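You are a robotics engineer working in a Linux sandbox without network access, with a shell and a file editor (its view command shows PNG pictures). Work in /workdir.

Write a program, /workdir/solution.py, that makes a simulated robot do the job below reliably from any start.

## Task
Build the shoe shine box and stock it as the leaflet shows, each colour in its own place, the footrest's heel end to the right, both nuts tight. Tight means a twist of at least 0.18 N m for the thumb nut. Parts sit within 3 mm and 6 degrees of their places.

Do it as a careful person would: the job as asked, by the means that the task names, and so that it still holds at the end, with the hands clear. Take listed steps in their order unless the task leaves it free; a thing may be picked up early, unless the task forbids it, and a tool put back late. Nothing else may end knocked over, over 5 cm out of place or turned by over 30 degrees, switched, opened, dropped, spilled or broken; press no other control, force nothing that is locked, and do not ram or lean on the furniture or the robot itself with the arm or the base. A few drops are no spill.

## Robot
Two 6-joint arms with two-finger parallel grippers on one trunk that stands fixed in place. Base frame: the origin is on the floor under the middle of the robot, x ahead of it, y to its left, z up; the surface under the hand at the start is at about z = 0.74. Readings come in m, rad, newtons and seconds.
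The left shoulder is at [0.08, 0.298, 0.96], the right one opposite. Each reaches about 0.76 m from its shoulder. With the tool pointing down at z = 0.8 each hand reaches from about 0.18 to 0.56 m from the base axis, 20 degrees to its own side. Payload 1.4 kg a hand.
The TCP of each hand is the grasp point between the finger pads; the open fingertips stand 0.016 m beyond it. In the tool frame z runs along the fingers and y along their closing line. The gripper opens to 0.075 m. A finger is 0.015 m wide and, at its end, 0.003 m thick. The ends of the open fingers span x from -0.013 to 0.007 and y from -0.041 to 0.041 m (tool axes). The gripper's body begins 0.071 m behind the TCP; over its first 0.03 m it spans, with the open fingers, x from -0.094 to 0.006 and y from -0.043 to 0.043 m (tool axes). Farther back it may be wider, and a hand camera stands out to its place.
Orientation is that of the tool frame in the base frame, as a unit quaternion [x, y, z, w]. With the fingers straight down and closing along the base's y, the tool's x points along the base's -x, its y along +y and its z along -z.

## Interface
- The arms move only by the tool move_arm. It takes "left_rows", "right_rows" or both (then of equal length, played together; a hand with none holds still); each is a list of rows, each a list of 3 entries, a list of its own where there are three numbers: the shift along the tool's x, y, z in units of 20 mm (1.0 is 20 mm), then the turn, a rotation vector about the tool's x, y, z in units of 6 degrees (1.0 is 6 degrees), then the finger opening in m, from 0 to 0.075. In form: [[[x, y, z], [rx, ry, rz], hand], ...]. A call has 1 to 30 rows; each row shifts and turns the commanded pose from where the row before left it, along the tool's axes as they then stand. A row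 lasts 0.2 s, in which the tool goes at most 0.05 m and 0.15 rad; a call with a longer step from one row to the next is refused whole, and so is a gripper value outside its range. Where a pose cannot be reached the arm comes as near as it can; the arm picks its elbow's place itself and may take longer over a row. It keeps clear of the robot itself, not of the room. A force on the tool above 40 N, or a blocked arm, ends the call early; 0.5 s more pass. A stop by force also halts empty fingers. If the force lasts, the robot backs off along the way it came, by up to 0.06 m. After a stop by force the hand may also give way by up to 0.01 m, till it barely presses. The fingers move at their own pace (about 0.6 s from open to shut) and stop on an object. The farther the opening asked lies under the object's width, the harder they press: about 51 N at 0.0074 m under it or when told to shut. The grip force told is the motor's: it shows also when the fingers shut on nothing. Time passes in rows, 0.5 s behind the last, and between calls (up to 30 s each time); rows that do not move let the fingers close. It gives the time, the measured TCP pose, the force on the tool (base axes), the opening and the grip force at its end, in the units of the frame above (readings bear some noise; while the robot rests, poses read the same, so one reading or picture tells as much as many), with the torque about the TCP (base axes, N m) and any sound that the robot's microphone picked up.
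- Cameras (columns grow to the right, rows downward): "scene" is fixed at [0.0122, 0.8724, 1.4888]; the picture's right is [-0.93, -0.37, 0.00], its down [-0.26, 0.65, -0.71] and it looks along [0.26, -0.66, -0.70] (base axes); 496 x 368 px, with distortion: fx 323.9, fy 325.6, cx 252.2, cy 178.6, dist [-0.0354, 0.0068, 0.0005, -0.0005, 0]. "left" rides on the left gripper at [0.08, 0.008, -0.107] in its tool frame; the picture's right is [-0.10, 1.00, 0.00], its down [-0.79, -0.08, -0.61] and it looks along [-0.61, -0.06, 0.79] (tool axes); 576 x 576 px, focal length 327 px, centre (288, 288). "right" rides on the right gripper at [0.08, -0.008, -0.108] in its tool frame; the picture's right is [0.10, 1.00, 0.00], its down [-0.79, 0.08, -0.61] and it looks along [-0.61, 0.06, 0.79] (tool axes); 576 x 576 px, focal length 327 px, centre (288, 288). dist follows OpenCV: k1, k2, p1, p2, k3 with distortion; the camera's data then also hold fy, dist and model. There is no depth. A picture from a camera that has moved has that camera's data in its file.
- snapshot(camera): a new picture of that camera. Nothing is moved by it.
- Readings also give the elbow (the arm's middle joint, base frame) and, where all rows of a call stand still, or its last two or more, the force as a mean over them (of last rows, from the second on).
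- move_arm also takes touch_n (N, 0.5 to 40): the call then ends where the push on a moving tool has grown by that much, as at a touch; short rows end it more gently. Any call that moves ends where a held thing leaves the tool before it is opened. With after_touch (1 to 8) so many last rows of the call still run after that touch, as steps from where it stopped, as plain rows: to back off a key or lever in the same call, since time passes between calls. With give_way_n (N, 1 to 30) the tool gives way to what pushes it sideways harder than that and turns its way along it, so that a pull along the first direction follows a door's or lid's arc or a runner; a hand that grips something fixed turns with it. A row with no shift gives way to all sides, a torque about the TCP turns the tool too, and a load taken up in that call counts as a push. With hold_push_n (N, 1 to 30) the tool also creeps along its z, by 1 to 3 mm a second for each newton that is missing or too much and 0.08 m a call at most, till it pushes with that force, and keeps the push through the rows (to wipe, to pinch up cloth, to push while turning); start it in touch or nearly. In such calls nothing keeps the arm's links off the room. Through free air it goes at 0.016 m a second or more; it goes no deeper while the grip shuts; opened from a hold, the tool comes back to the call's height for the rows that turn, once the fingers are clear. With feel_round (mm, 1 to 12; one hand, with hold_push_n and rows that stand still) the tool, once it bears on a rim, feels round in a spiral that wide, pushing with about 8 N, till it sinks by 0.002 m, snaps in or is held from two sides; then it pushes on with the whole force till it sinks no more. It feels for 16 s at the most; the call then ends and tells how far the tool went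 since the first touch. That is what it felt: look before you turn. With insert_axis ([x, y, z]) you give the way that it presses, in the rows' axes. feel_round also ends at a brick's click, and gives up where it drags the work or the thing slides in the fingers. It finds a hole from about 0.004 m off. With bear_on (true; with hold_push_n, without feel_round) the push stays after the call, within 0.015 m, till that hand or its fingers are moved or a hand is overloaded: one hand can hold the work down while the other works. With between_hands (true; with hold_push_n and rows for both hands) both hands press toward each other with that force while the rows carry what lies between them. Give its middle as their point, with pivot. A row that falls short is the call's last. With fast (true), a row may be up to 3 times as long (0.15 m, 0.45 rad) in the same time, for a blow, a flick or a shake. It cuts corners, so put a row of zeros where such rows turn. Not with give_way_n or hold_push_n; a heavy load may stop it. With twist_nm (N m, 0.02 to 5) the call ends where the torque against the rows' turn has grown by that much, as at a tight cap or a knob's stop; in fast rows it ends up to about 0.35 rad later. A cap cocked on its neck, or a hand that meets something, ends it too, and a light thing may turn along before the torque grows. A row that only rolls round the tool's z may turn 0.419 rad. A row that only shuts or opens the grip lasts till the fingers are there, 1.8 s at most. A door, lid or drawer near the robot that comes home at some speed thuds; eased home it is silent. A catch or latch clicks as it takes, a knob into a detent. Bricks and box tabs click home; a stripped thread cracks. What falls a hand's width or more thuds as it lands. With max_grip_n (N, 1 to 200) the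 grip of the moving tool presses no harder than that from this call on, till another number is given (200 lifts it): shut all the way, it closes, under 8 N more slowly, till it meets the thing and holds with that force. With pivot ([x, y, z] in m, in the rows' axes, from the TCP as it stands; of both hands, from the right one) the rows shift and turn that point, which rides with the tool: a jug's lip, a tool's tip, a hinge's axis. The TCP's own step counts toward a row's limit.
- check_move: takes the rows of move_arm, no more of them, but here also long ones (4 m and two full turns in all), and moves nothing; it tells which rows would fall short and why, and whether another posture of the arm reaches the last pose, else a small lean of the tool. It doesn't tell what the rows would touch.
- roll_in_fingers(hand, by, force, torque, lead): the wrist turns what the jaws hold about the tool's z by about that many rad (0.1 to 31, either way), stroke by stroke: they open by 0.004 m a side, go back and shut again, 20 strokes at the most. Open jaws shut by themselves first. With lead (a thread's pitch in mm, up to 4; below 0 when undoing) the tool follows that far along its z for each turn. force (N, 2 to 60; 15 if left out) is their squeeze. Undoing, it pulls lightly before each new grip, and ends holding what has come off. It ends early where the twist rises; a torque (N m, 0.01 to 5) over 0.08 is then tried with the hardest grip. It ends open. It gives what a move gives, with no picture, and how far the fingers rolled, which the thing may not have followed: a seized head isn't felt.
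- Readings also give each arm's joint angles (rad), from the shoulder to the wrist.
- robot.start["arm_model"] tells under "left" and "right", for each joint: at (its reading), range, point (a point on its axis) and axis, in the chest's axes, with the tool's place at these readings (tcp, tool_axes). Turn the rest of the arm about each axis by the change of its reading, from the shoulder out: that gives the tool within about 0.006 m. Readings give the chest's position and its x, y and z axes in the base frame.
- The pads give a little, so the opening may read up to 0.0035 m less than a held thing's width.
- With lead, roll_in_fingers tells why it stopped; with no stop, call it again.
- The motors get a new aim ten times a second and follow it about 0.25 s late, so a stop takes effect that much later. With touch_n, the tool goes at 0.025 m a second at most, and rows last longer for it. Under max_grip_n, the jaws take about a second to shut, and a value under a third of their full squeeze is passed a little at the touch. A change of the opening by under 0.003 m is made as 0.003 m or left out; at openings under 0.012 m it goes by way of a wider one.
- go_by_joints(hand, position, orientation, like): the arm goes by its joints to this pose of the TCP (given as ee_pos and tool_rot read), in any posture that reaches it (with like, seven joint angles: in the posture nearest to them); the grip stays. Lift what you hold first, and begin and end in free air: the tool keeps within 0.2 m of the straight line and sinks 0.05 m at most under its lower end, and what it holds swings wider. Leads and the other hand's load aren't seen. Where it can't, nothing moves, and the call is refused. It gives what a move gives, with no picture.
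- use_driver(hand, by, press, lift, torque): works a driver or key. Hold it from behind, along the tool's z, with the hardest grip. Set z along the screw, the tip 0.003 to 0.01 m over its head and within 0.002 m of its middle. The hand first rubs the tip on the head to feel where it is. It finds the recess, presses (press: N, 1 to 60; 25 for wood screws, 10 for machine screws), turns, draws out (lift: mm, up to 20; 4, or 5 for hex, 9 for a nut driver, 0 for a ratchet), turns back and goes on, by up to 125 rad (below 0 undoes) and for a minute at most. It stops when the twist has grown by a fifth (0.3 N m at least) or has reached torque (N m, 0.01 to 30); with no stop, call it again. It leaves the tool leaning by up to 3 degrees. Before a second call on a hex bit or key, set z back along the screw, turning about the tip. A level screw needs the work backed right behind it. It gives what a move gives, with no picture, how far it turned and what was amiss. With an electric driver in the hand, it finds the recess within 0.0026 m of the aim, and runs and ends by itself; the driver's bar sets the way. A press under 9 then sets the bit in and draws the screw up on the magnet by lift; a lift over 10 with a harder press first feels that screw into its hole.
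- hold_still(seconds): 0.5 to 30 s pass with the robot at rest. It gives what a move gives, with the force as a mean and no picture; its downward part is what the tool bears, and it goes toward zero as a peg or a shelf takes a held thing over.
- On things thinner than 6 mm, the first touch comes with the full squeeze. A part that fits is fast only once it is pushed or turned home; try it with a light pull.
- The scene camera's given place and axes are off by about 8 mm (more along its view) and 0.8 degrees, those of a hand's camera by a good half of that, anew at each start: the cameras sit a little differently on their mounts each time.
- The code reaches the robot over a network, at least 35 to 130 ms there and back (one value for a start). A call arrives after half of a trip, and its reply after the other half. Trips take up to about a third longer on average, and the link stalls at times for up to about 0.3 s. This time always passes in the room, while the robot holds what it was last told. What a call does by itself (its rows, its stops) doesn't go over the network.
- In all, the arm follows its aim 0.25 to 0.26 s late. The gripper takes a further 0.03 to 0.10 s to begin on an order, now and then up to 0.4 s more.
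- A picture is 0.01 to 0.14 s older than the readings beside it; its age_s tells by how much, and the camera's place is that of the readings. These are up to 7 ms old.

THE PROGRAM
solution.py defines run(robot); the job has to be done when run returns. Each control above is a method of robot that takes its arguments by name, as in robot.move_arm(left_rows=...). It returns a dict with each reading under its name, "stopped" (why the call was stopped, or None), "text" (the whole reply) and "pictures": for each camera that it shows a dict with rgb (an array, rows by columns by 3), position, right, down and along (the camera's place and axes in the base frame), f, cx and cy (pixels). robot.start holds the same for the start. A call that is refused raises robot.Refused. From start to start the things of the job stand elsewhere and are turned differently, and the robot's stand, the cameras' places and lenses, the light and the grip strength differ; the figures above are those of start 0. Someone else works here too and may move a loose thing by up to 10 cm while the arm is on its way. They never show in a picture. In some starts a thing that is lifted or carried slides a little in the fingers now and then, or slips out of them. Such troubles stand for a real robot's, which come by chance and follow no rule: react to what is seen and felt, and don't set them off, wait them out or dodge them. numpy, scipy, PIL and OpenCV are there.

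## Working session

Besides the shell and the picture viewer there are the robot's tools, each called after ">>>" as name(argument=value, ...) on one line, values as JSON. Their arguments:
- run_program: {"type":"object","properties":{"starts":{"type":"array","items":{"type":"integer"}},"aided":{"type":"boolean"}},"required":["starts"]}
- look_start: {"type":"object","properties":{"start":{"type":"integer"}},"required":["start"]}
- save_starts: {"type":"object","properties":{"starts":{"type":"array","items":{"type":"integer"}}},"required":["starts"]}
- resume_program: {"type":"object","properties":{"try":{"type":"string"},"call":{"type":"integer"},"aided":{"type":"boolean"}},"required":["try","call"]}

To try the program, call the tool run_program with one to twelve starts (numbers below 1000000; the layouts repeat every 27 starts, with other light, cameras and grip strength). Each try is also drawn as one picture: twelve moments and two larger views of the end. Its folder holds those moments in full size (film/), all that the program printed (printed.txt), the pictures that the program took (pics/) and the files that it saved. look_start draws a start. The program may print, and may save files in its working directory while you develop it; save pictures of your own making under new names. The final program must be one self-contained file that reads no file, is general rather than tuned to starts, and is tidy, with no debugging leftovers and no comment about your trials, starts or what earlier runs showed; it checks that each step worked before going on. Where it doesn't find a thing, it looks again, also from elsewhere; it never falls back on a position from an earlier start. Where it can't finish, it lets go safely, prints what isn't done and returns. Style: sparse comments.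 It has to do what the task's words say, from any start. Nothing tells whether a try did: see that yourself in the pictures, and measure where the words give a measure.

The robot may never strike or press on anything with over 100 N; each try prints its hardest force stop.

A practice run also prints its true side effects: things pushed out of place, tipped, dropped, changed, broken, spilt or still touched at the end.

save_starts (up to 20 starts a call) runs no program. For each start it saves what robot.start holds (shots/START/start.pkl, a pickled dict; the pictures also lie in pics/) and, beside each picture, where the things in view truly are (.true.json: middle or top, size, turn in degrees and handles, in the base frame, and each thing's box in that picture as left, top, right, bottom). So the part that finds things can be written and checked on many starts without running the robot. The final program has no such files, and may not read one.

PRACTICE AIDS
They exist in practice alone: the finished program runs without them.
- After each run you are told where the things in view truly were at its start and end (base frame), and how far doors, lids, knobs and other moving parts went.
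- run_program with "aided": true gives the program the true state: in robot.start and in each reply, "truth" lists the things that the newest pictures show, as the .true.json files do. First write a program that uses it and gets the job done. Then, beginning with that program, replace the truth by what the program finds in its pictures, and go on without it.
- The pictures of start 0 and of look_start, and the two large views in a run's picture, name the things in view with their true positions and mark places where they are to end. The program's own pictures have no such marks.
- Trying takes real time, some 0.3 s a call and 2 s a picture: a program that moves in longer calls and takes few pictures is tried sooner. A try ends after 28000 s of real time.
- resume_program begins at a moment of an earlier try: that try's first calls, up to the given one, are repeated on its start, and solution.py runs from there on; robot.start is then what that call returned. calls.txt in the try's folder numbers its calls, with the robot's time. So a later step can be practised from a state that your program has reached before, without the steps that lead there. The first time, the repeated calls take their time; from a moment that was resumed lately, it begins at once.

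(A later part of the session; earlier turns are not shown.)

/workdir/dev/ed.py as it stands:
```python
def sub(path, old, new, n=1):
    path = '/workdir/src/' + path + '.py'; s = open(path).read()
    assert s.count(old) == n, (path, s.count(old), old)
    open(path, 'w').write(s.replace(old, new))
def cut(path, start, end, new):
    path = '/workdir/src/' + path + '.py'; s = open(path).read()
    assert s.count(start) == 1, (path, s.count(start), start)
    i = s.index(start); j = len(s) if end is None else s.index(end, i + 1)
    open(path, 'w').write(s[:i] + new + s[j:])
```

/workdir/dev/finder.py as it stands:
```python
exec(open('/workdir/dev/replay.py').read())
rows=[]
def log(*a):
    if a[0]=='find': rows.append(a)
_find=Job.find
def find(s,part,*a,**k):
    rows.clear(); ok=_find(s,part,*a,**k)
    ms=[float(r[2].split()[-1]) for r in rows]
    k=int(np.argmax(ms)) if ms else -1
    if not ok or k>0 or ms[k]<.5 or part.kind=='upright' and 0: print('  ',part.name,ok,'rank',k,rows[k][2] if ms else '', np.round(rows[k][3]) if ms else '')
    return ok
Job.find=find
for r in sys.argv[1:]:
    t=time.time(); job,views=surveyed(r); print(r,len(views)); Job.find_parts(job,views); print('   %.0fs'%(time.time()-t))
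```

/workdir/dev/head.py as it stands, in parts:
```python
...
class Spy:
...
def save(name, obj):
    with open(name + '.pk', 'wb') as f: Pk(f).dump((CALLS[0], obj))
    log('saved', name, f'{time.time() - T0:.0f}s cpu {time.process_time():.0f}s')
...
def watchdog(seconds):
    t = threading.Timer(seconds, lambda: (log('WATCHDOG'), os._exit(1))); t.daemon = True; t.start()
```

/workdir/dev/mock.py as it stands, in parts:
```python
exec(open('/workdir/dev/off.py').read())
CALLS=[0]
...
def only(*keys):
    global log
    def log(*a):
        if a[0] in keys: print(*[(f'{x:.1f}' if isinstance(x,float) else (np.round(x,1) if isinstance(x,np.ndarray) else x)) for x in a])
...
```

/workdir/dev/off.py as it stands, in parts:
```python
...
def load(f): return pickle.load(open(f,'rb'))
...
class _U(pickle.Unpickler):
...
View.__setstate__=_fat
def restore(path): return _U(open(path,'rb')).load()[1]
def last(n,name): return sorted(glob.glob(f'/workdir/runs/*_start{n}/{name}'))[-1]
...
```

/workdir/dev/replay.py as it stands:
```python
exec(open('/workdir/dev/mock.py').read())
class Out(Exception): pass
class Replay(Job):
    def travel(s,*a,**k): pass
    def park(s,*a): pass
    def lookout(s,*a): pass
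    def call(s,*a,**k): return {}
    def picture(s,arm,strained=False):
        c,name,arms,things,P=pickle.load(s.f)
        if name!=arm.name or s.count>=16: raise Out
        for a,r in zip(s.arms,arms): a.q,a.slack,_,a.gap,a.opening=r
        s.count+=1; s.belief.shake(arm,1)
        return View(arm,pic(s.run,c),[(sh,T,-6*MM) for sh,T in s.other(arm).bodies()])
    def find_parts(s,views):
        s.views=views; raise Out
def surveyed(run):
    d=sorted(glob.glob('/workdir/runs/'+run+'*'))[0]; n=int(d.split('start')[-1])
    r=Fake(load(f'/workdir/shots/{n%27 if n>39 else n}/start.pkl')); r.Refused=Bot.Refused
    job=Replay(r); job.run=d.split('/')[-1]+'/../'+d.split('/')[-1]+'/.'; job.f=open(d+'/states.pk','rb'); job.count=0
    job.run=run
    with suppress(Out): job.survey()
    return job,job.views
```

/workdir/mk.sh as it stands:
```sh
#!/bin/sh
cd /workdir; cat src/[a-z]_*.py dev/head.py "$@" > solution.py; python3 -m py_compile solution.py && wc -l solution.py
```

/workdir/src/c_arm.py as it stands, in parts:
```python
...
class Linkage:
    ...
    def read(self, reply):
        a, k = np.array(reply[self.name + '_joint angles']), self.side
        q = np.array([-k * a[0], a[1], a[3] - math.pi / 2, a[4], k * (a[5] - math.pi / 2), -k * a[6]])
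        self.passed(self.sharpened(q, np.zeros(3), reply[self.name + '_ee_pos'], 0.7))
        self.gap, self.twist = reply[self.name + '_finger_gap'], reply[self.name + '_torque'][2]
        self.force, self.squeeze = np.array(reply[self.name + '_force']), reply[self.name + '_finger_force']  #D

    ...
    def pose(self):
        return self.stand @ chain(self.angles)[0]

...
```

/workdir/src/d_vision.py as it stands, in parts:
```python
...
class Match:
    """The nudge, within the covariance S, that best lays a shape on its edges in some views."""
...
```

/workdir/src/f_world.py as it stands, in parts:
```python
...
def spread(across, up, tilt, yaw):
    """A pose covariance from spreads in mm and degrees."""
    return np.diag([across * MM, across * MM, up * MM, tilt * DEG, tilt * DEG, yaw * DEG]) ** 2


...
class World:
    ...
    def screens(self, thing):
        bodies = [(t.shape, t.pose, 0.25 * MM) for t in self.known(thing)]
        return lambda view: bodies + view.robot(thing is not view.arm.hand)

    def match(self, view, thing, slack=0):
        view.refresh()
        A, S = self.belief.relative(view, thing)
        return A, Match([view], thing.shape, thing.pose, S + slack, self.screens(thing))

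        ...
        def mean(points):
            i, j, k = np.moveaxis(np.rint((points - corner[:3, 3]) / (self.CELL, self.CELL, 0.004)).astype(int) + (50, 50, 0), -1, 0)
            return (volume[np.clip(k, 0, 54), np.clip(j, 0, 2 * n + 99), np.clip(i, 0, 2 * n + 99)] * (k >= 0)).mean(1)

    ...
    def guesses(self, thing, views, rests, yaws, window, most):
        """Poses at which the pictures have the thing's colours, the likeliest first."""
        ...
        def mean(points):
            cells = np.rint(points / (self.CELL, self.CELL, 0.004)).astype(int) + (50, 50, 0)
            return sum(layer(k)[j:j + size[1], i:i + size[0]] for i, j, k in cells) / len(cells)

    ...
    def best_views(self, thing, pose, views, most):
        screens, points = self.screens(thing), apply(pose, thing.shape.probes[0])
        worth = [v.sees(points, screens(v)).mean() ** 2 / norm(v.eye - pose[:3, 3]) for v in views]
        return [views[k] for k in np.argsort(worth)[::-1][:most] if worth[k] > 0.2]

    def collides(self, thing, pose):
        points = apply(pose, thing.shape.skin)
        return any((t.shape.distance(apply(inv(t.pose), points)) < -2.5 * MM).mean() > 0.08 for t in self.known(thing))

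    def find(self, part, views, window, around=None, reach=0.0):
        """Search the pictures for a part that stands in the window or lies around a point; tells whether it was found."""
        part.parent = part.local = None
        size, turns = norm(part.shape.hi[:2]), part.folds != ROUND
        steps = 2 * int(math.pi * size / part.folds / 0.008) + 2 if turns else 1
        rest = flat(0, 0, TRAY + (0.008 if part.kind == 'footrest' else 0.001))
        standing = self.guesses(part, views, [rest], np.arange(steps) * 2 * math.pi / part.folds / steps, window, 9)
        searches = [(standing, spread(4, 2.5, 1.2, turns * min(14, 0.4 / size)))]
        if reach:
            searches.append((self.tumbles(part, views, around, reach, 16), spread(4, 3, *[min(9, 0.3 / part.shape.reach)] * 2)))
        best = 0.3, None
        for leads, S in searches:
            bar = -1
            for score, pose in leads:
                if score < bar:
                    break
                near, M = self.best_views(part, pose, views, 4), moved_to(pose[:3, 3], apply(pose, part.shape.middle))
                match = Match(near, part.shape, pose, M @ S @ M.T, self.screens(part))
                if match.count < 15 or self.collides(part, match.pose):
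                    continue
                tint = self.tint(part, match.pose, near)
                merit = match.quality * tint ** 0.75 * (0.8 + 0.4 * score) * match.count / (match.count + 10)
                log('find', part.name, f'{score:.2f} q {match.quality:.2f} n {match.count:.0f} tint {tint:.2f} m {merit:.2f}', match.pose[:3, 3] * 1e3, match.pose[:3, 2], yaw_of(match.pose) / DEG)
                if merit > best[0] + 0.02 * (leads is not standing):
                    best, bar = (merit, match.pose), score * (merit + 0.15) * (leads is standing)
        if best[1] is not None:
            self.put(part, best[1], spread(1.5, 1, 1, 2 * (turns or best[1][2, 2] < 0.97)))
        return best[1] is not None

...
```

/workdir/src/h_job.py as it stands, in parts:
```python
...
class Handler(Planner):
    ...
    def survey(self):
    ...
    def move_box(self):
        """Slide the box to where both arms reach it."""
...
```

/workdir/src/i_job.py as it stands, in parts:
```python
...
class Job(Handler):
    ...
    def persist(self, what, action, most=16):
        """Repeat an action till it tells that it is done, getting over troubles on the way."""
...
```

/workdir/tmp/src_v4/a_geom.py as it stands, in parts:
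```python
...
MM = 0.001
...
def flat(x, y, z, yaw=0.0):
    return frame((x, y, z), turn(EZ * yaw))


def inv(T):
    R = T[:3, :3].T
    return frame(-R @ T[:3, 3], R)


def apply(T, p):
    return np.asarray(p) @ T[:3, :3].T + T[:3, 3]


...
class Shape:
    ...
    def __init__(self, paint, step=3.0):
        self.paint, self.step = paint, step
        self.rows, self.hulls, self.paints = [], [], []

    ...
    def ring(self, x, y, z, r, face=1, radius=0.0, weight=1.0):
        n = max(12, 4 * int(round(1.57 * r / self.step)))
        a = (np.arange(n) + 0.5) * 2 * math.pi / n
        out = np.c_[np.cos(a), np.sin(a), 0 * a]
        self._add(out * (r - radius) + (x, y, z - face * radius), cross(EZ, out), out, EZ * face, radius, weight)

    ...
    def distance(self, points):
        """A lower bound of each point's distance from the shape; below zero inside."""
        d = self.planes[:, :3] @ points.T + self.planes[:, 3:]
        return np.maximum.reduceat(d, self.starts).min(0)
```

View /workdir/tmp/a.png

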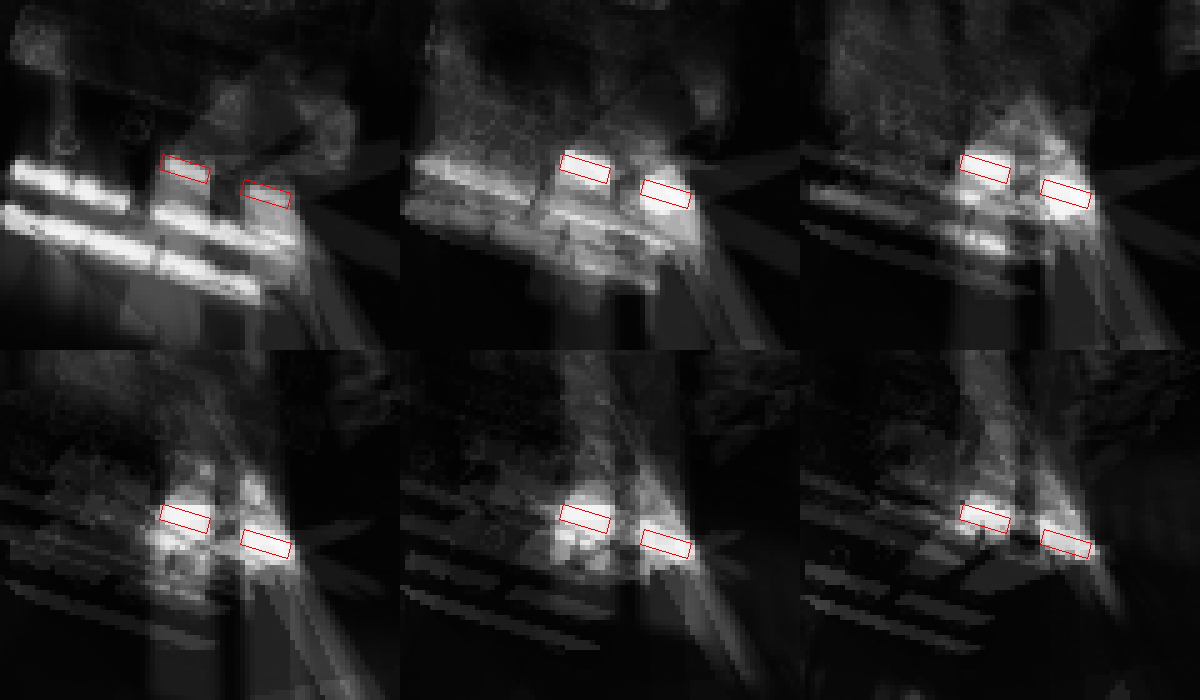

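```bash
cd /workdir && sed -n 1,54p src/b_parts.py; cat > tmp/t.py <<'EOF'
exec(open('/workdir/dev/replay.py').read())
only()
job,views=surveyed('026_start11')
up=job.parts[11]
for s,T in job.guesses(up,views,[flat(0,0,.745)],np.arange(12)*math.pi/12,(job.aisle,-.19,.42,-.65,.65),2):
    m=Match(job.best_views(up,T,views,4),up.shape,T,spread(4,2.5,1.2,14),job.screens(up)); print(m.quality,m.count,m.pose[:3,3]*1e3,job.collides(up,m.pose),(inv(job.trays[0].pose)@m.pose)[:3,3]*1e3)
    print((job.trays[0].shape.distance(apply(inv(job.trays[0].pose)@m.pose,up.shape.skin))<-.0025).mean())
print(job.trays[0].pose*1e3)
EOF
export OMP_NUM_THREADS=1 OPENBLAS_NUM_THREADS=1; time timeout 300 python3 tmp/t.py
```

```text
# ---------------------------------------------------------------- the kit

TABLE, TRAY = 0.74, 0.744
STUD = 137.8 * MM * EZ


def make_box():
    s = Shape('walnut', 4.0)
    for limits in ((-140, 140, -97, -28, 0, 40), (-140, 140, 88, 97, 0, 40), (-140, 140, -97, 97, 0, 9)):
        s.block(*limits, edges=False)
    for k, y in ((1, 97), (-1, -97)):
        s.line((-140, y, 40), (140, y, 40))
        s.line((-140, y, 0), (140, y, 0), weight=0.2)
        s.block(k * 131.1, k * 140, -97, 97, 0, 40, edges=False)
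        s.block(k * 140, k * 166, -30.8, 30.8, 0, 40, edges=False)
        s.path([(k * x, y) for x, y in ((140, -97), (140, -30.8), (166, -30.8), (166, 30.8), (140, 30.8), (140, 97))], 40)
        s.rectangle(k * 146.9, k * 159.55, -20.35, 20.35, 40)
        s.path([(k * x, y) for x, y in (
            (0, -28), (41.6, -28), (41.6, -32), (47.4, -32), (47.4, -28), (131.1, -28), (131.1, 27.1), (135.1, 27.1),
            (135.1, 32.9), (131.1, 32.9), (131.1, 88), (47.4, 88), (47.4, 92), (41.6, 92), (41.6, 88), (0, 88))], 40)
        s.path([(0, -28), (k * 131.1, -28), (k * 131.1, 88), (0, 88)], 9, 0.2)
        for x, y in ((140, 97), (140, -97), (166, 30.8), (166, -30.8)):
            s.line((k * x, y, 0), (k * x, y, 40), weight=0.7)
        for x, y in ((41.6, -28), (47.4, -28), (41.6, 88), (47.4, 88), (131.1, 27.1), (131.1, 32.9)):
            s.line((k * x, y, 9), (k * x, y, 40), weight=0.5)
        for x, r in ((25, 20.85), (75.1, 20.85), (119.15, 6.6)):
            s.ring(k * x, -63.1, 40, r)
    quarters = ([(x, y) for x in (30, 85, 115, 138) for y in (25, 70, 95)] + [(160, 15)],
                [(x, y) for x in (30, 90, 140) for y in (115, 135)] + [(x, y) for x in (165, 185) for y in (60, 100)] + [(190, 15)])
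    s.probes = [np.array([(i * x, j * y, 22) for x, y in q for i in (1, -1) for j in (1, -1)]) * MM for q in quarters]
    return s.done()


def make_tray(half, holders):
    s = Shape('tray', 8.0)
    s.block(-173, 173, -half, half, 0, 3.7, edges=False)
    for k in (1, -1):
        s.block(-173, 173, k * half, k * (half - 3), 0, 11.7, edges=False)
        s.block(k * 173, k * 170, -half, half, 0, 11.7, edges=False)
        s.line((-161, k * half, 11.8), (161, k * half, 11.8))
        s.line((k * 173, 12 - half, 11.8), (k * 173, half - 12, 11.8))
    s.paint = None
    for x, y, length, width, height in holders:
        s.block(x - length / 2, x + length / 2, y - width / 2, y + width / 2, 4, 4 + height, edges=False)
    return s.done()


PARTS_HOLDERS = ([(x, 99, 24, 23, 12) for x in (-100, 100)] + [(x, 55, 24, 24, 12) for x in (-115, -35, 35, 115)]
                 + [(x, 5, 54, 26, 16) for x in (30, 115)] + [(x, -75.5, 10, 70, 10) for x in (-110, 110)])
STOCK_HOLDERS = [(-139, y, 32, 32, 24) for y in (-50, 50)]


0.710634635369751 666.1230769230768 [383.84 516.   745.35] True [25.6   6.27  6.93]
0.14814814814814814
0.7759866260576099 532.1307692307693 [464.8  540.51 745.81] True [110.18   6.     7.38]
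0.11851851851851852
[[ 956.19 -292.75    0.    361.2 ]
 [ 292.75  956.19    0.    502.51]
 [   0.      0.   1000.    738.42]
 [   0.      0.      0.   1000.  ]]
real	0m5.612s
user	0m5.451s
sys	0m0.155s
```

```bash
cd /workdir && cat > tmp/e.py <<'EOF'
exec(open('/workdir/dev/ed.py').read())
sub('a_geom',"self.rows, self.hulls, self.paints = [], [], []","self.rows, self.hulls, self.paints, self.bores = [], [], [], []")
sub('a_geom',"""        return np.maximum.reduceat(d, self.starts).min(0)
""","""        return np.maximum.reduceat(d, self.starts).min(0)

    def buries(self, points):
        \"\"\"Which points lie well inside the shape, and in none of its (x, y, radius) bores.\"\"\"
        solid = [np.hypot(*(points[:, :2] / MM - (x, y)).T) > radius for x, y, radius in self.bores]
        return np.all(solid + [self.distance(points) < -2.5 * MM], 0)
""")
sub('b_parts',"""            s.ring(k * x, -63.1, 40, r)
""","""            s.ring(k * x, -63.1, 40, r)
            s.bores.append((k * x, -63.1, r + 3))
        s.bores.append((k * 153.2, 0, 24))
""")
sub('b_parts',"""4, 4 + height, edges=False)
""","""4, 4 + height, edges=False)
        s.bores.append((x, y, 25))
""")
sub('f_world',"(t.shape.distance(apply(inv(t.pose), points)) < -2.5 * MM).mean()","t.shape.buries(apply(inv(t.pose), points)).mean()")
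sub('f_world',"best = 0.3, None","best = 0.28, None")
sub('f_world',"merit = match.quality * tint ** 0.75 *","merit = min(match.quality, match.quality ** 2 / 0.6) * tint ** 0.6 *")
EOF
python3 tmp/e.py; python3 - <<'EOF'
s=open('/workdir/dev/off.py').read()
s=s.replace("def restore(path): return _U(open(path,'rb')).load()[1]","Shape.bores=[]\ndef restore(path): return _U(open(path,'rb')).load()[1]")
open('/workdir/dev/off.py','w').write(s)
EOF
export OMP_NUM_THREADS=1 OPENBLAS_NUM_THREADS=1; timeout 500 python3 dev/finder.py 026_start11; cat dev/head.py; cat > dev/look.py <<'EOF'
def run(robot):
    watchdog(1500)
    job = Job(Spy(robot))
    job.persist('looking round', lambda _: job.survey(), 2)
    save('survey', job)
    job.persist('moving the box', lambda _: job.move_box())
    save('box', job)
    print(CALLS[0], 'calls; missing', [p.name for p in job.parts if p.local is None])
EOF
./mk.sh dev/look.py; df -h /workdir | tail -1
```

```text
026_start11 16
   footrest True rank 1 0.32 q 0.72 n 1518 tint 0.78 m 0.57 [378. 430. 754.]
   brown jar True rank 0 0.37 q 0.61 n 472 tint 0.63 m 0.42 [373. -67. 745.]
   upright True rank 1 0.40 q 0.78 n 532 tint 0.98 m 0.72 [465. 540. 746.]
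   15s


import pickle, time, os, sys, json
np.set_printoptions(precision=1, suppress=True, linewidth=200)
LOG = open('log.txt', 'w'); T0 = time.time(); CALLS = [0, 0.0]
def log(*a):
    print(f'[{CALLS[0]}]', *[(f'{x:.1f}' if isinstance(x, float) else (np.round(x, 1) if isinstance(x, np.ndarray) else x)) for x in a], file=LOG, flush=True)
class Spy:
    def __init__(s, robot): s.r = robot; s.start = robot.start; s.Refused = robot.Refused; s.truth = robot.start.get('truth'); s.last = None
    def __getattr__(s, name):
        f = getattr(s.r, name)
        def g(**k):
            CALLS[0] += 1
            out = f(**k)
            if out.get('truth'): s.truth = out['truth']
            if name != 'snapshot':
                s.last = out
                extra = [l for l in out['text'].split('\n') if l and not re.match(r'(clock|left_|right_|chest|truth|\w+ joints allow)', l)]
                if extra: log('  said', name, ' | '.join(extra)[:330])
            return out
        return g
class Pk(pickle.Pickler):
    def persistent_id(s, o):
        if isinstance(o, Spy): return 'robot'
        if isinstance(o, type) and globals().get(o.__name__) is o and o.__module__ == Spy.__module__: return o.__name__
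def save(name, obj):
    with open(name + '.pk', 'wb') as f: Pk(f).dump((CALLS[0], obj))
    log('saved', name, f'{time.time() - T0:.0f}s cpu {time.process_time():.0f}s')
def restore(path, robot):
    u = pickle.Unpickler(open(path, 'rb'))
    class U(pickle.Unpickler):
        def persistent_load(s, k): return robot if k == 'robot' else globals()[k]
    CALLS[0], obj = U(open(path, 'rb')).load()
    return obj
def _lean(s):
    return {k: v for k, v in s.__dict__.items() if k not in ('light', 'edge_distance', 'cells', 'open_air')}
def _fat(s, d):
    s.__dict__.update(d); s.light = cv2.GaussianBlur(LINEAR[s.rgb], (0, 0), 0.7)
View.__getstate__, View.__setstate__ = _lean, _fat
import re, traceback
def excuse():
    e = sys.exc_info()[1]
    return str(e) if isinstance(e, Trouble) else traceback.format_exc()
STATES = open('states.pk', 'wb')
_picture = World.picture
def _pictured(s, arm, *a, **k):
    v = _picture(s, arm, *a, **k)
    all_ = s.arms + s.things
    pickle.dump((CALLS[0], arm.name, [(x.q, x.slack, x.errors.copy(), x.gap, x.opening) for x in s.arms],
                 [(t.name, t.colour, t.local, None if t.parent is None else all_.index(t.parent), getattr(t, 'seat', None)) for t in s.things], s.belief.P), STATES); STATES.flush()
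    return v
World.picture = _pictured
import threading
def watchdog(seconds):
    t = threading.Timer(seconds, lambda: (log('WATCHDOG'), os._exit(1))); t.daemon = True; t.start()
2713 solution.py
/dev/vda        252G  4.4G   77G   6% /
```

>>> run_program(starts=[6,8,10,13,15,16,17,19,20,21,22,24])

```text
start 6: the program ran to its end; ended at 115 s after 49 calls; force stops 0; side effects: none; picture: runs/027_start6/film.png
truly, at the start (base frame, m): shine box middle [0.465, -0.005, 0.76], turned -78.0 degrees; long divider middle [0.334, 0.414, 0.761], turned -167.0 degrees; upright middle [0.385, 0.329, 0.814], turned -77.0 degrees; short divider middle [0.417, 0.388, 0.761], turned -77.0 degrees; upright middle [0.467, 0.348, 0.814], turned -77.0 degrees; footrest middle [0.374, 0.244, 0.767], turned 13.0 degrees; cream jar middle [0.445, -0.379, 0.767], turned -117.0 degrees; cream jar middle [0.339, -0.262, 0.767], turned -3.0 degrees; cream jar middle [0.461, -0.447, 0.767], turned -67.0 degrees; cream jar middle [0.416, -0.29, 0.767], turned -152.0 degrees; dauber middle [0.384, -0.409, 0.785], turned 103.0 degrees; dauber middle [0.377, -0.354, 0.783], turned -108.0 degrees; shine brush middle [0.511, -0.321, 0.768], turned 123.0 degrees; shine brush middle [0.544, -0.41, 0.768], turned 13.0 degrees; shine brush middle [0.504, -0.239, 0.768], turned 13.0 degrees; lace box middle [0.63, -0.3, 0.776], turned 13.0 degrees
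truly, at the end (base frame, m): shine box middle [0.376, -0.002, 0.76], turned -90.0 degrees; long divider middle [0.334, 0.414, 0.761], turned -167.0 degrees; short divider middle [0.271, 0.354, 0.761], turned -77.0 degrees; upright middle [0.385, 0.329, 0.814], turned -77.0 degrees; short divider middle [0.417, 0.388, 0.761], turned -77.0 degrees; upright middle [0.467, 0.348, 0.814], turned -77.0 degrees; footrest middle [0.374, 0.244, 0.767], turned 13.0 degrees; cream jar middle [0.445, -0.379, 0.767], turned -117.0 degrees; cream jar middle [0.339, -0.262, 0.767], turned -3.0 degrees; cream jar middle [0.461, -0.447, 0.767], turned -67.0 degrees; cream jar middle [0.416, -0.29, 0.767], turned -152.0 degrees; dauber middle [0.384, -0.409, 0.785], turned 103.0 degrees; dauber middle [0.377, -0.354, 0.783], turned -108.0 degrees; shine brush middle [0.511, -0.321, 0.768], turned 123.0 degrees; shine brush middle [0.544, -0.41, 0.768], turned 13.0 degrees; shine brush middle [0.504, -0.239, 0.768], turned 13.0 degrees
49 calls; missing []

start 8: the program ran to its end; ended at 124 s after 51 calls; force stops 0; side effects: none; picture: runs/027_start8/film.png
truly, at the start (base frame, m): shine box middle [0.481, 0.002, 0.76], turned -8.0 degrees; long divider middle [0.584, 0.408, 0.761], turned 172.0 degrees; short divider middle [0.504, 0.374, 0.761], turned -98.0 degrees; upright middle [0.601, 0.31, 0.814], turned -98.0 degrees; short divider middle [0.652, 0.353, 0.761], turned -98.0 degrees; upright middle [0.685, 0.298, 0.814], turned -98.0 degrees; footrest middle [0.56, 0.235, 0.767], turned -8.0 degrees; cream jar middle [0.349, -0.383, 0.767], turned -142.0 degrees; cream jar middle [0.379, -0.247, 0.767], turned -117.0 degrees; cream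 jar middle [0.335, -0.452, 0.767], turned -92.0 degrees; cream jar middle [0.35, -0.312, 0.767], turned 128.0 degrees; dauber middle [0.281, -0.384, 0.785], turned 78.0 degrees; dauber middle [0.304, -0.245, 0.783], turned -147.0 degrees; shine brush middle [0.444, -0.368, 0.768], turned -12.0 degrees; shine brush middle [0.425, -0.454, 0.768], turned -12.0 degrees; shine brush middle [0.463, -0.282, 0.768], turned -12.0 degrees
truly, at the end (base frame, m): shine box middle [0.433, -0.023, 0.76], turned -92.0 degrees; long divider middle [0.584, 0.408, 0.761], turned 172.0 degrees; short divider middle [0.504, 0.374, 0.761], turned -98.0 degrees; upright middle [0.601, 0.31, 0.814], turned -98.0 degrees; short divider middle [0.652, 0.353, 0.761], turned -98.0 degrees; upright middle [0.685, 0.298, 0.814], turned -98.0 degrees; footrest middle [0.56, 0.235, 0.767], turned -8.0 degrees; cream jar middle [0.349, -0.383, 0.767], turned -142.0 degrees; cream jar middle [0.379, -0.247, 0.767], turned -117.0 degrees; cream jar middle [0.335, -0.452, 0.767], turned -92.0 degrees; cream jar middle [0.35, -0.312, 0.767], turned 128.0 degrees; dauber middle [0.281, -0.384, 0.785], turned 78.0 degrees; dauber middle [0.304, -0.245, 0.783], turned -147.0 degrees; shine brush middle [0.444, -0.368, 0.768], turned -12.0 degrees; shine brush middle [0.425, -0.454, 0.768], turned -12.0 degrees; shine brush middle [0.463, -0.282, 0.768], turned -12.0 degrees
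51 calls; missing []

start 10: the program ran to its end; ended at 123 s after 52 calls; force stops 0; side effects: none; picture: runs/027_start10/film.png
truly, at the start (base frame, m): shine box middle [0.419, 0.004, 0.76], turned -3.0 degrees; long divider middle [0.506, 0.442, 0.761], turned 170.0 degrees; short divider middle [0.425, 0.41, 0.761], turned -100.0 degrees; upright middle [0.52, 0.343, 0.814], turned -100.0 degrees; short divider middle [0.573, 0.385, 0.761], turned -100.0 degrees; upright middle [0.604, 0.329, 0.814], turned -100.0 degrees; footrest middle [0.477, 0.269, 0.767], turned -10.0 degrees; cream jar middle [0.273, -0.339, 0.767], turned -143.0 degrees; cream jar middle [0.304, -0.203, 0.767], turned -118.0 degrees; cream jar middle [0.258, -0.407, 0.767], turned -93.0 degrees; cream jar middle [0.269, -0.26, 0.767], turned 81.0 degrees; dauber middle [0.204, -0.339, 0.785], turned 77.0 degrees; dauber middle [0.217, -0.216, 0.783], turned -150.0 degrees; shine brush middle [0.391, -0.325, 0.768], turned 52.0 degrees; shine brush middle [0.348, -0.41, 0.768], turned -13.0 degrees; shine brush middle [0.387, -0.239, 0.768], turned -13.0 degrees
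truly, at the end (base frame, m): shine box middle [0.377, 0.008, 0.76], turned -89.0 degrees; long divider middle [0.506, 0.442, 0.761], turned 170.0 degrees; short divider middle [0.425, 0.41, 0.761], turned -100.0 degrees; upright middle [0.52, 0.343, 0.814], turned -100.0 degrees; short divider middle [0.573, 0.385, 0.761], turned -100.0 degrees; upright middle [0.604, 0.329, 0.814], turned -100.0 degrees; footrest middle [0.477, 0.269, 0.767], turned -10.0 degrees; cream jar middle [0.273, -0.339, 0.767], turned -143.0 degrees; cream jar middle [0.304, -0.203, 0.767], turned -118.0 degrees; cream jar middle [0.258, -0.407, 0.767], turned -93.0 degrees; cream jar middle [0.269, -0.26, 0.767], turned 81.0 degrees; dauber middle [0.204, -0.339, 0.785], turned 77.0 degrees; dauber middle [0.217, -0.216, 0.783], turned -150.0 degrees; shine brush middle [0.391, -0.325, 0.768], turned 52.0 degrees; shine brush middle [0.348, -0.41, 0.768], turned -13.0 degrees; shine brush middle [0.387, -0.239, 0.768], turned -13.0 degrees
52 calls; missing []

start 13: the program ran to its end; ended at 104 s after 49 calls; force stops 0; side effects: none; picture: runs/027_start13/film.png
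truly, at the start (base frame, m): shine box middle [0.464, -0.005, 0.76], turned -91.0 degrees; long divider middle [0.334, 0.413, 0.761], turned -171.0 degrees; short divider middle [0.267, 0.358, 0.761], turned -81.0 degrees; upright middle [0.378, 0.324, 0.814], turned -81.0 degrees; short divider middle [0.415, 0.38, 0.761], turned -81.0 degrees; upright middle [0.462, 0.336, 0.814], turned -81.0 degrees; footrest middle [0.36, 0.24, 0.767], turned 9.0 degrees; cream jar middle [0.355, -0.391, 0.767], turned -125.0 degrees; cream jar middle [0.307, -0.243, 0.767], turned -18.0 degrees; cream jar middle [0.361, -0.46, 0.767], turned -75.0 degrees; cream jar middle [0.348, -0.321, 0.767], turned -50.0 degrees; dauber middle [0.289, -0.412, 0.785], turned 95.0 degrees; dauber middle [0.287, -0.348, 0.783], turned 166.0 degrees; shine brush middle [0.44, -0.348, 0.768], turned 5.0 degrees; shine brush middle [0.448, -0.435, 0.768], turned 5.0 degrees; shine brush middle [0.432, -0.26, 0.768], turned 5.0 degrees
truly, at the end (base frame, m): shine box middle [0.392, -0.012, 0.76], turned -91.0 degrees; long divider middle [0.334, 0.413, 0.761], turned -171.0 degrees; short divider middle [0.267, 0.358, 0.761], turned -81.0 degrees; upright middle [0.378, 0.324, 0.814], turned -81.0 degrees; short divider middle [0.415, 0.38, 0.761], turned -81.0 degrees; upright middle [0.462, 0.336, 0.814], turned -81.0 degrees; footrest middle [0.36, 0.24, 0.767], turned 9.0 degrees; cream jar middle [0.355, -0.391, 0.767], turned -125.0 degrees; cream jar middle [0.307, -0.243, 0.767], turned -18.0 degrees; cream jar middle [0.361, -0.46, 0.767], turned -75.0 degrees; cream jar middle [0.348, -0.321, 0.767], turned -50.0 degrees; dauber middle [0.289, -0.412, 0.785], turned 95.0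 degrees; dauber middle [0.287, -0.348, 0.783], turned 166.0 degrees; shine brush middle [0.44, -0.348, 0.768], turned 5.0 degrees; shine brush middle [0.448, -0.435, 0.768], turned 5.0 degrees; shine brush middle [0.432, -0.26, 0.768], turned 5.0 degrees
49 calls; missing []

start 15: the program ran to its end; ended at 128 s after 51 calls; force stops 0; side effects: none; picture: runs/027_start15/film.png
truly, at the start (base frame, m): shine box middle [0.481, -0.014, 0.76], turned 166.0 degrees; long divider middle [0.524, 0.428, 0.761], turned 178.0 degrees; short divider middle [0.447, 0.385, 0.761], turned -92.0 degrees; upright middle [0.55, 0.332, 0.814], turned -92.0 degrees; short divider middle [0.597, 0.38, 0.761], turned -92.0 degrees; upright middle [0.635, 0.329, 0.814], turned -92.0 degrees; footrest middle [0.518, 0.253, 0.767], turned -2.0 degrees; cream jar middle [0.381, -0.375, 0.767], turned -136.0 degrees; cream jar middle [0.394, -0.236, 0.767], turned -111.0 degrees; cream jar middle [0.374, -0.445, 0.767], turned -86.0 degrees; cream jar middle [0.387, -0.306, 0.767], turned -61.0 degrees; dauber middle [0.312, -0.384, 0.785], turned 84.0 degrees; dauber middle [0.323, -0.308, 0.783], turned -150.0 degrees; shine brush middle [0.531, -0.349, 0.768], turned -144.0 degrees; shine brush middle [0.464, -0.437, 0.768], turned -6.0 degrees; shine brush middle [0.481, -0.262, 0.768], turned -6.0 degrees
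truly, at the end (base frame, m): shine box middle [0.422, -0.015, 0.76], turned -95.0 degrees; long divider middle [0.524, 0.428, 0.761], turned 178.0 degrees; short divider middle [0.447, 0.385, 0.761], turned -92.0 degrees; upright middle [0.55, 0.332, 0.814], turned -92.0 degrees; short divider middle [0.597, 0.38, 0.761], turned -92.0 degrees; upright middle [0.635, 0.329, 0.814], turned -92.0 degrees; footrest middle [0.518, 0.253, 0.767], turned -2.0 degrees; cream jar middle [0.381, -0.375, 0.767], turned -136.0 degrees; cream jar middle [0.394, -0.236, 0.767], turned -111.0 degrees; cream jar middle [0.374, -0.445, 0.767], turned -86.0 degrees; cream jar middle [0.387, -0.306, 0.767], turned -61.0 degrees; dauber middle [0.312, -0.384, 0.785], turned 84.0 degrees; dauber middle [0.323, -0.308, 0.783], turned -150.0 degrees; shine brush middle [0.531, -0.349, 0.768], turned -144.0 degrees; shine brush middle [0.464, -0.437, 0.768], turned -6.0 degrees; shine brush middle [0.481, -0.262, 0.768], turned -6.0 degrees
51 calls; missing []

start 16: the program ran to its end; ended at 121 s after 51 calls; force stops 0; side effects: none; picture: runs/027_start16/film.png
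truly, at the start (base frame, m): shine box middle [0.504, 0.017, 0.76], turned -94.0 degrees; long divider middle [0.476, 0.451, 0.761], turned -180.0 degrees; short divider middle [0.401, 0.405, 0.761], turned -90.0 degrees; upright middle [0.507, 0.356, 0.814], turned -90.0 degrees; short divider middle [0.551, 0.407, 0.761], turned -90.0 degrees; upright middle [0.592, 0.357, 0.814], turned -90.0 degrees; footrest middle [0.477, 0.276, 0.767], turned 0.0 degrees; cream jar middle [0.379, -0.341, 0.767], turned -132.0 degrees; cream jar middle [0.36, -0.196, 0.767], turned 89.0 degrees; cream jar middle [0.376, -0.411, 0.767], turned -82.0 degrees; cream jar middle [0.382, -0.271, 0.767], turned -57.0 degrees; dauber middle [0.311, -0.353, 0.785], turned 88.0 degrees; dauber middle [0.315, -0.253, 0.785], turned 88.0 degrees; shine brush middle [0.469, -0.31, 0.768], turned -2.0 degrees; shine brush middle [0.466, -0.398, 0.768], turned -2.0 degrees; shine brush middle [0.473, -0.222, 0.768], turned -2.0 degrees
truly, at the end (base frame, m): shine box middle [0.387, 0.021, 0.76], turned -90.0 degrees; long divider middle [0.476, 0.451, 0.761], turned -180.0 degrees; short divider middle [0.401, 0.405, 0.761], turned -90.0 degrees; upright middle [0.507, 0.356, 0.814], turned -90.0 degrees; short divider middle [0.551, 0.407, 0.761], turned -90.0 degrees; upright middle [0.592, 0.357, 0.814], turned -90.0 degrees; footrest middle [0.477, 0.276, 0.767], turned 0.0 degrees; cream jar middle [0.379, -0.341, 0.767], turned -132.0 degrees; cream jar middle [0.36, -0.196, 0.767], turned 89.0 degrees; cream jar middle [0.376, -0.411, 0.767], turned -82.0 degrees; cream jar middle [0.382, -0.271, 0.767], turned -57.0 degrees; dauber middle [0.311, -0.353, 0.785], turned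 88.0 degrees; dauber middle [0.315, -0.253, 0.785], turned 88.0 degrees; shine brush middle [0.469, -0.31, 0.768], turned -2.0 degrees; shine brush middle [0.466, -0.398, 0.768], turned -2.0 degrees; shine brush middle [0.473, -0.222, 0.768], turned -2.0 degrees
51 calls; missing []

start 17: the program ran to its end; ended at 142 s after 63 calls; force stops 0; side effects: none; picture: runs/027_start17/film.png
truly, at the start (base frame, m): shine box middle [0.474, 0.046, 0.76], turned -84.0 degrees; long divider middle [0.371, 0.489, 0.761], turned -169.0 degrees; short divider middle [0.306, 0.43, 0.761], turned -79.0 degrees; upright middle [0.419, 0.402, 0.814], turned -79.0 degrees; short divider middle [0.453, 0.46, 0.761], turned -79.0 degrees; upright middle [0.502, 0.419, 0.814], turned -79.0 degrees; footrest middle [0.405, 0.318, 0.767], turned 11.0 degrees; cream jar middle [0.457, -0.334, 0.767], turned -119.0 degrees; cream jar middle [0.387, -0.204, 0.767], turned -31.0 degrees; cream jar middle [0.47, -0.403, 0.767], turned -69.0 degrees; cream jar middle [0.378, -0.313, 0.767], turned -4.0 degrees; dauber middle [0.394, -0.361, 0.785], turned 101.0 degrees; dauber middle [0.443, -0.191, 0.783], turned 159.0 degrees; shine brush middle [0.538, -0.283, 0.768], turned 11.0 degrees; shine brush middle [0.554, -0.37, 0.768], turned 11.0 degrees; shine brush middle [0.522, -0.197, 0.768], turned 11.0 degrees
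truly, at the end (base frame, m): shine box middle [0.409, 0.018, 0.76], turned -82.0 degrees; long divider middle [0.371, 0.489, 0.761], turned -169.0 degrees; short divider middle [0.306, 0.43, 0.761], turned -79.0 degrees; upright middle [0.419, 0.402, 0.814], turned -79.0 degrees; short divider middle [0.453, 0.46, 0.761], turned -79.0 degrees; upright middle [0.502, 0.419, 0.814], turned -79.0 degrees; footrest middle [0.405, 0.318, 0.767], turned 11.0 degrees; cream jar middle [0.457, -0.334, 0.767], turned -119.0 degrees; cream jar middle [0.387, -0.204, 0.767], turned -31.0 degrees; cream jar middle [0.47, -0.403, 0.767], turned -69.0 degrees; cream jar middle [0.378, -0.313, 0.767], turned -4.0 degrees; dauber middle [0.394, -0.361, 0.785], turned 101.0 degrees; dauber middle [0.443, -0.191, 0.783], turned 159.0 degrees; shine brush middle [0.538, -0.283, 0.768], turned 11.0 degrees; shine brush middle [0.554, -0.37, 0.768], turned 11.0 degrees; shine brush middle [0.522, -0.197, 0.768], turned 11.0 degrees
63 calls; missing []

start 19: the program ran to its end; ended at 126 s after 50 calls; force stops 0; side effects: none; picture: runs/027_start19/film.png
truly, at the start (base frame, m): shine box middle [0.419, -0.089, 0.76], turned 24.0 degrees; long divider middle [0.465, 0.359, 0.761], turned 173.0 degrees; short divider middle [0.386, 0.323, 0.761], turned -97.0 degrees; upright middle [0.446, 0.263, 0.812], turned -22.0 degrees; short divider middle [0.534, 0.306, 0.761], turned -97.0 degrees; upright middle [0.568, 0.251, 0.814], turned -97.0 degrees; footrest middle [0.444, 0.185, 0.767], turned -7.0 degrees; cream jar middle [0.322, -0.46, 0.767], turned -135.0 degrees; cream jar middle [0.299, -0.32, 0.767], turned -171.0 degrees; cream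 jar middle [0.316, -0.53, 0.767], turned -85.0 degrees; cream jar middle [0.328, -0.39, 0.767], turned -60.0 degrees; dauber middle [0.254, -0.469, 0.785], turned 85.0 degrees; dauber middle [0.262, -0.37, 0.785], turned 85.0 degrees; shine brush middle [0.425, -0.431, 0.768], turned -123.0 degrees; shine brush middle [0.406, -0.52, 0.768], turned -5.0 degrees; shine brush middle [0.421, -0.345, 0.768], turned -5.0 degrees
truly, at the end (base frame, m): shine box middle [0.396, -0.046, 0.76], turned -91.0 degrees; long divider middle [0.465, 0.359, 0.761], turned 173.0 degrees; short divider middle [0.386, 0.323, 0.761], turned -97.0 degrees; upright middle [0.446, 0.263, 0.812], turned -22.0 degrees; short divider middle [0.534, 0.306, 0.761], turned -97.0 degrees; upright middle [0.568, 0.251, 0.814], turned -97.0 degrees; footrest middle [0.444, 0.185, 0.767], turned -7.0 degrees; cream jar middle [0.322, -0.46, 0.767], turned -135.0 degrees; cream jar middle [0.316, -0.53, 0.767], turned -85.0 degrees; cream jar middle [0.328, -0.39, 0.767], turned -60.0 degrees; dauber middle [0.254, -0.469, 0.785], turned 85.0 degrees; dauber middle [0.262, -0.37, 0.785], turned 85.0 degrees; shine brush middle [0.425, -0.431, 0.768], turned -123.0 degrees; shine brush middle [0.406, -0.52, 0.768], turned -5.0 degrees; lace box middle [0.522, -0.441, 0.776], turned -5.0 degrees; wipes box middle [0.53, -0.354, 0.776], turned -5.0 degrees
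50 calls; missing []

start 20: the program ran to its end; ended at 125 s after 51 calls; force stops 0; side effects: none; picture: runs/027_start20/film.png
truly, at the start (base frame, m): shine box middle [0.563, 0.105, 0.76], turned -72.0 degrees; long divider middle [0.44, 0.529, 0.761], turned -169.0 degrees; short divider middle [0.375, 0.47, 0.761], turned -79.0 degrees; upright middle [0.488, 0.441, 0.814], turned -79.0 degrees; short divider middle [0.522, 0.499, 0.761], turned -79.0 degrees; upright middle [0.571, 0.458, 0.814], turned -79.0 degrees; footrest middle [0.474, 0.357, 0.767], turned 11.0 degrees; cream jar middle [0.546, -0.296, 0.767], turned -118.0 degrees; cream jar middle [0.474, -0.161, 0.767], turned 46.0 degrees; cream jar middle [0.56, -0.365, 0.767], turned -68.0 degrees; cream jar middle [0.532, -0.228, 0.767], turned -43.0 degrees; dauber middle [0.483, -0.324, 0.785], turned 102.0 degrees; dauber middle [0.459, -0.265, 0.783], turned 53.0 degrees; shine brush middle [0.626, -0.244, 0.768], turned 12.0 degrees; shine brush middle [0.644, -0.33, 0.768], turned 12.0 degrees; shine brush middle [0.608, -0.158, 0.768], turned 12.0 degrees
truly, at the end (base frame, m): shine box middle [0.447, 0.041, 0.76], turned -96.0 degrees; long divider middle [0.44, 0.529, 0.761], turned -169.0 degrees; short divider middle [0.375, 0.47, 0.761], turned -79.0 degrees; upright middle [0.488, 0.441, 0.814], turned -79.0 degrees; short divider middle [0.522, 0.499, 0.761], turned -79.0 degrees; upright middle [0.571, 0.458, 0.814], turned -79.0 degrees; footrest middle [0.474, 0.357, 0.767], turned 11.0 degrees; cream jar middle [0.546, -0.297, 0.767], turned -118.0 degrees; cream jar middle [0.474, -0.161, 0.767], turned 46.0 degrees; cream jar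 middle [0.56, -0.365, 0.767], turned -68.0 degrees; cream jar middle [0.532, -0.228, 0.767], turned -43.0 degrees; dauber middle [0.483, -0.325, 0.785], turned 102.0 degrees; dauber middle [0.459, -0.266, 0.783], turned 53.0 degrees; shine brush middle [0.626, -0.244, 0.768], turned 12.0 degrees; shine brush middle [0.644, -0.33, 0.768], turned 12.0 degrees; shine brush middle [0.608, -0.158, 0.768], turned 12.0 degrees
51 calls; missing []

start 21: the program ran to its end; ended at 121 s after 49 calls; force stops 0; side effects: none; picture: runs/027_start21/film.png
truly, at the start (base frame, m): shine box middle [0.47, -0.027, 0.76], turned 1.0 degrees; long divider middle [0.546, 0.398, 0.761], turned 165.0 degrees; short divider middle [0.462, 0.374, 0.761], turned -105.0 degrees; upright middle [0.55, 0.298, 0.814], turned -105.0 degrees; short divider middle [0.607, 0.335, 0.761], turned -105.0 degrees; upright middle [0.632, 0.276, 0.814], turned -105.0 degrees; footrest middle [0.5, 0.229, 0.767], turned -15.0 degrees; cream jar middle [0.329, -0.405, 0.767], turned -139.0 degrees; cream jar middle [0.351, -0.267, 0.767], turned -114.0 degrees; cream jar middle [0.318, -0.474, 0.767], turned -89.0 degrees; cream jar middle [0.34, -0.336, 0.767], turned -64.0 degrees; dauber middle [0.26, -0.409, 0.785], turned 81.0 degrees; dauber middle [0.276, -0.31, 0.785], turned 81.0 degrees; shine brush middle [0.422, -0.384, 0.768], turned -9.0 degrees; shine brush middle [0.408, -0.471, 0.768], turned -9.0 degrees; shine brush middle [0.436, -0.317, 0.768], turned 160.0 degrees
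truly, at the end (base frame, m): shine box middle [0.414, -0.007, 0.76], turned -93.0 degrees; long divider middle [0.546, 0.398, 0.761], turned 165.0 degrees; short divider middle [0.462, 0.374, 0.761], turned -105.0 degrees; upright middle [0.55, 0.298, 0.814], turned -105.0 degrees; short divider middle [0.607, 0.335, 0.761], turned -105.0 degrees; upright middle [0.632, 0.276, 0.814], turned -105.0 degrees; footrest middle [0.5, 0.229, 0.767], turned -15.0 degrees; cream jar middle [0.329, -0.405, 0.767], turned -139.0 degrees; cream jar middle [0.351, -0.267, 0.767], turned -114.0 degrees; cream jar middle [0.318, -0.474, 0.767], turned -89.0 degrees; cream jar middle [0.34, -0.336, 0.767], turned -64.0 degrees; dauber middle [0.26, -0.409, 0.785], turned 81.0 degrees; dauber middle [0.276, -0.31, 0.785], turned 81.0 degrees; shine brush middle [0.422, -0.384, 0.768], turned -9.0 degrees; shine brush middle [0.408, -0.471, 0.768], turned -9.0 degrees; shine brush middle [0.436, -0.317, 0.768], turned 160.0 degrees
49 calls; missing []

start 22: the program ran to its end; ended at 123 s after 50 calls; force stops 0; side effects: none; picture: runs/027_start22/film.png
truly, at the start (base frame, m): shine box middle [0.398, 0.024, 0.76], turned 25.0 degrees; long divider middle [0.325, 0.429, 0.761], turned -171.0 degrees; short divider middle [0.258, 0.372, 0.761], turned -81.0 degrees; upright middle [0.343, 0.355, 0.812], turned 112.0 degrees; short divider middle [0.406, 0.396, 0.761], turned -81.0 degrees; upright middle [0.454, 0.353, 0.814], turned -81.0 degrees; footrest middle [0.353, 0.256, 0.767], turned 9.0 degrees; cream jar middle [0.395, -0.382, 0.767], turned -120.0 degrees; cream jar middle [0.328, -0.252, 0.767], turned -178.0 degrees; cream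 jar middle [0.407, -0.451, 0.767], turned -70.0 degrees; cream jar middle [0.384, -0.313, 0.767], turned -45.0 degrees; dauber middle [0.332, -0.408, 0.785], turned 100.0 degrees; dauber middle [0.553, -0.289, 0.783], turned -164.0 degrees; shine brush middle [0.477, -0.333, 0.768], turned 10.0 degrees; shine brush middle [0.492, -0.419, 0.768], turned 10.0 degrees; shine brush middle [0.463, -0.246, 0.768], turned 10.0 degrees
truly, at the end (base frame, m): shine box middle [0.383, -0.008, 0.76], turned -93.0 degrees; long divider middle [0.325, 0.429, 0.761], turned -171.0 degrees; short divider middle [0.258, 0.372, 0.761], turned -81.0 degrees; upright middle [0.343, 0.355, 0.812], turned 112.0 degrees; short divider middle [0.406, 0.396, 0.761], turned -81.0 degrees; upright middle [0.454, 0.353, 0.814], turned -81.0 degrees; footrest middle [0.353, 0.256, 0.767], turned 9.0 degrees; cream jar middle [0.395, -0.382, 0.767], turned -120.0 degrees; cream jar middle [0.328, -0.252, 0.767], turned -178.0 degrees; cream jar middle [0.407, -0.451, 0.767], turned -70.0 degrees; cream jar middle [0.384, -0.313, 0.767], turned -45.0 degrees; dauber middle [0.332, -0.408, 0.785], turned 100.0 degrees; dauber middle [0.553, -0.289, 0.783], turned -164.0 degrees; shine brush middle [0.477, -0.333, 0.768], turned 10.0 degrees; shine brush middle [0.492, -0.419, 0.768], turned 10.0 degrees; shine brush middle [0.463, -0.246, 0.768], turned 10.0 degrees
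50 calls; missing []

start 24: the program ran to its end; ended at 124 s after 50 calls; force stops 0; side effects: none; picture: runs/027_start24/film.png
truly, at the start (base frame, m): shine box middle [0.502, 0.121, 0.76], turned -85.0 degrees; long divider middle [0.363, 0.545, 0.761], turned -167.0 degrees; short divider middle [0.299, 0.484, 0.761], turned -77.0 degrees; upright middle [0.413, 0.459, 0.814], turned -77.0 degrees; short divider middle [0.446, 0.518, 0.761], turned -77.0 degrees; upright middle [0.496, 0.478, 0.814], turned -77.0 degrees; footrest middle [0.462, 0.402, 0.765], turned 14.0 degrees; cream jar middle [0.434, -0.271, 0.767], turned -121.0 degrees; cream jar middle [0.411, -0.133, 0.767], turned -96.0 degrees; cream jar middle [0.445, -0.341, 0.767], turned -71.0 degrees; cream jar middle [0.41, -0.2, 0.767], turned -100.0 degrees; dauber middle [0.37, -0.297, 0.785], turned 99.0 degrees; dauber middle [0.354, -0.198, 0.785], turned 99.0 degrees; shine brush middle [0.516, -0.223, 0.768], turned 9.0 degrees; shine brush middle [0.53, -0.31, 0.768], turned 9.0 degrees; shine brush middle [0.581, -0.129, 0.768], turned 49.0 degrees
truly, at the end (base frame, m): shine box middle [0.386, 0.093, 0.76], turned -92.0 degrees; long divider middle [0.363, 0.545, 0.761], turned -167.0 degrees; short divider middle [0.299, 0.484, 0.761], turned -77.0 degrees; upright middle [0.413, 0.459, 0.814], turned -77.0 degrees; short divider middle [0.446, 0.518, 0.761], turned -77.0 degrees; upright middle [0.496, 0.478, 0.814], turned -77.0 degrees; footrest middle [0.462, 0.402, 0.765], turned 14.0 degrees; cream jar middle [0.434, -0.271, 0.767], turned -121.0 degrees; cream jar middle [0.411, -0.133, 0.767], turned -96.0 degrees; cream jar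 middle [0.445, -0.341, 0.767], turned -71.0 degrees; cream jar middle [0.41, -0.2, 0.767], turned -100.0 degrees; dauber middle [0.37, -0.297, 0.785], turned 99.0 degrees; dauber middle [0.354, -0.198, 0.785], turned 99.0 degrees; shine brush middle [0.516, -0.223, 0.768], turned 9.0 degrees; shine brush middle [0.53, -0.31, 0.768], turned 9.0 degrees; shine brush middle [0.581, -0.129, 0.768], turned 49.0 degrees
50 calls; missing []
```

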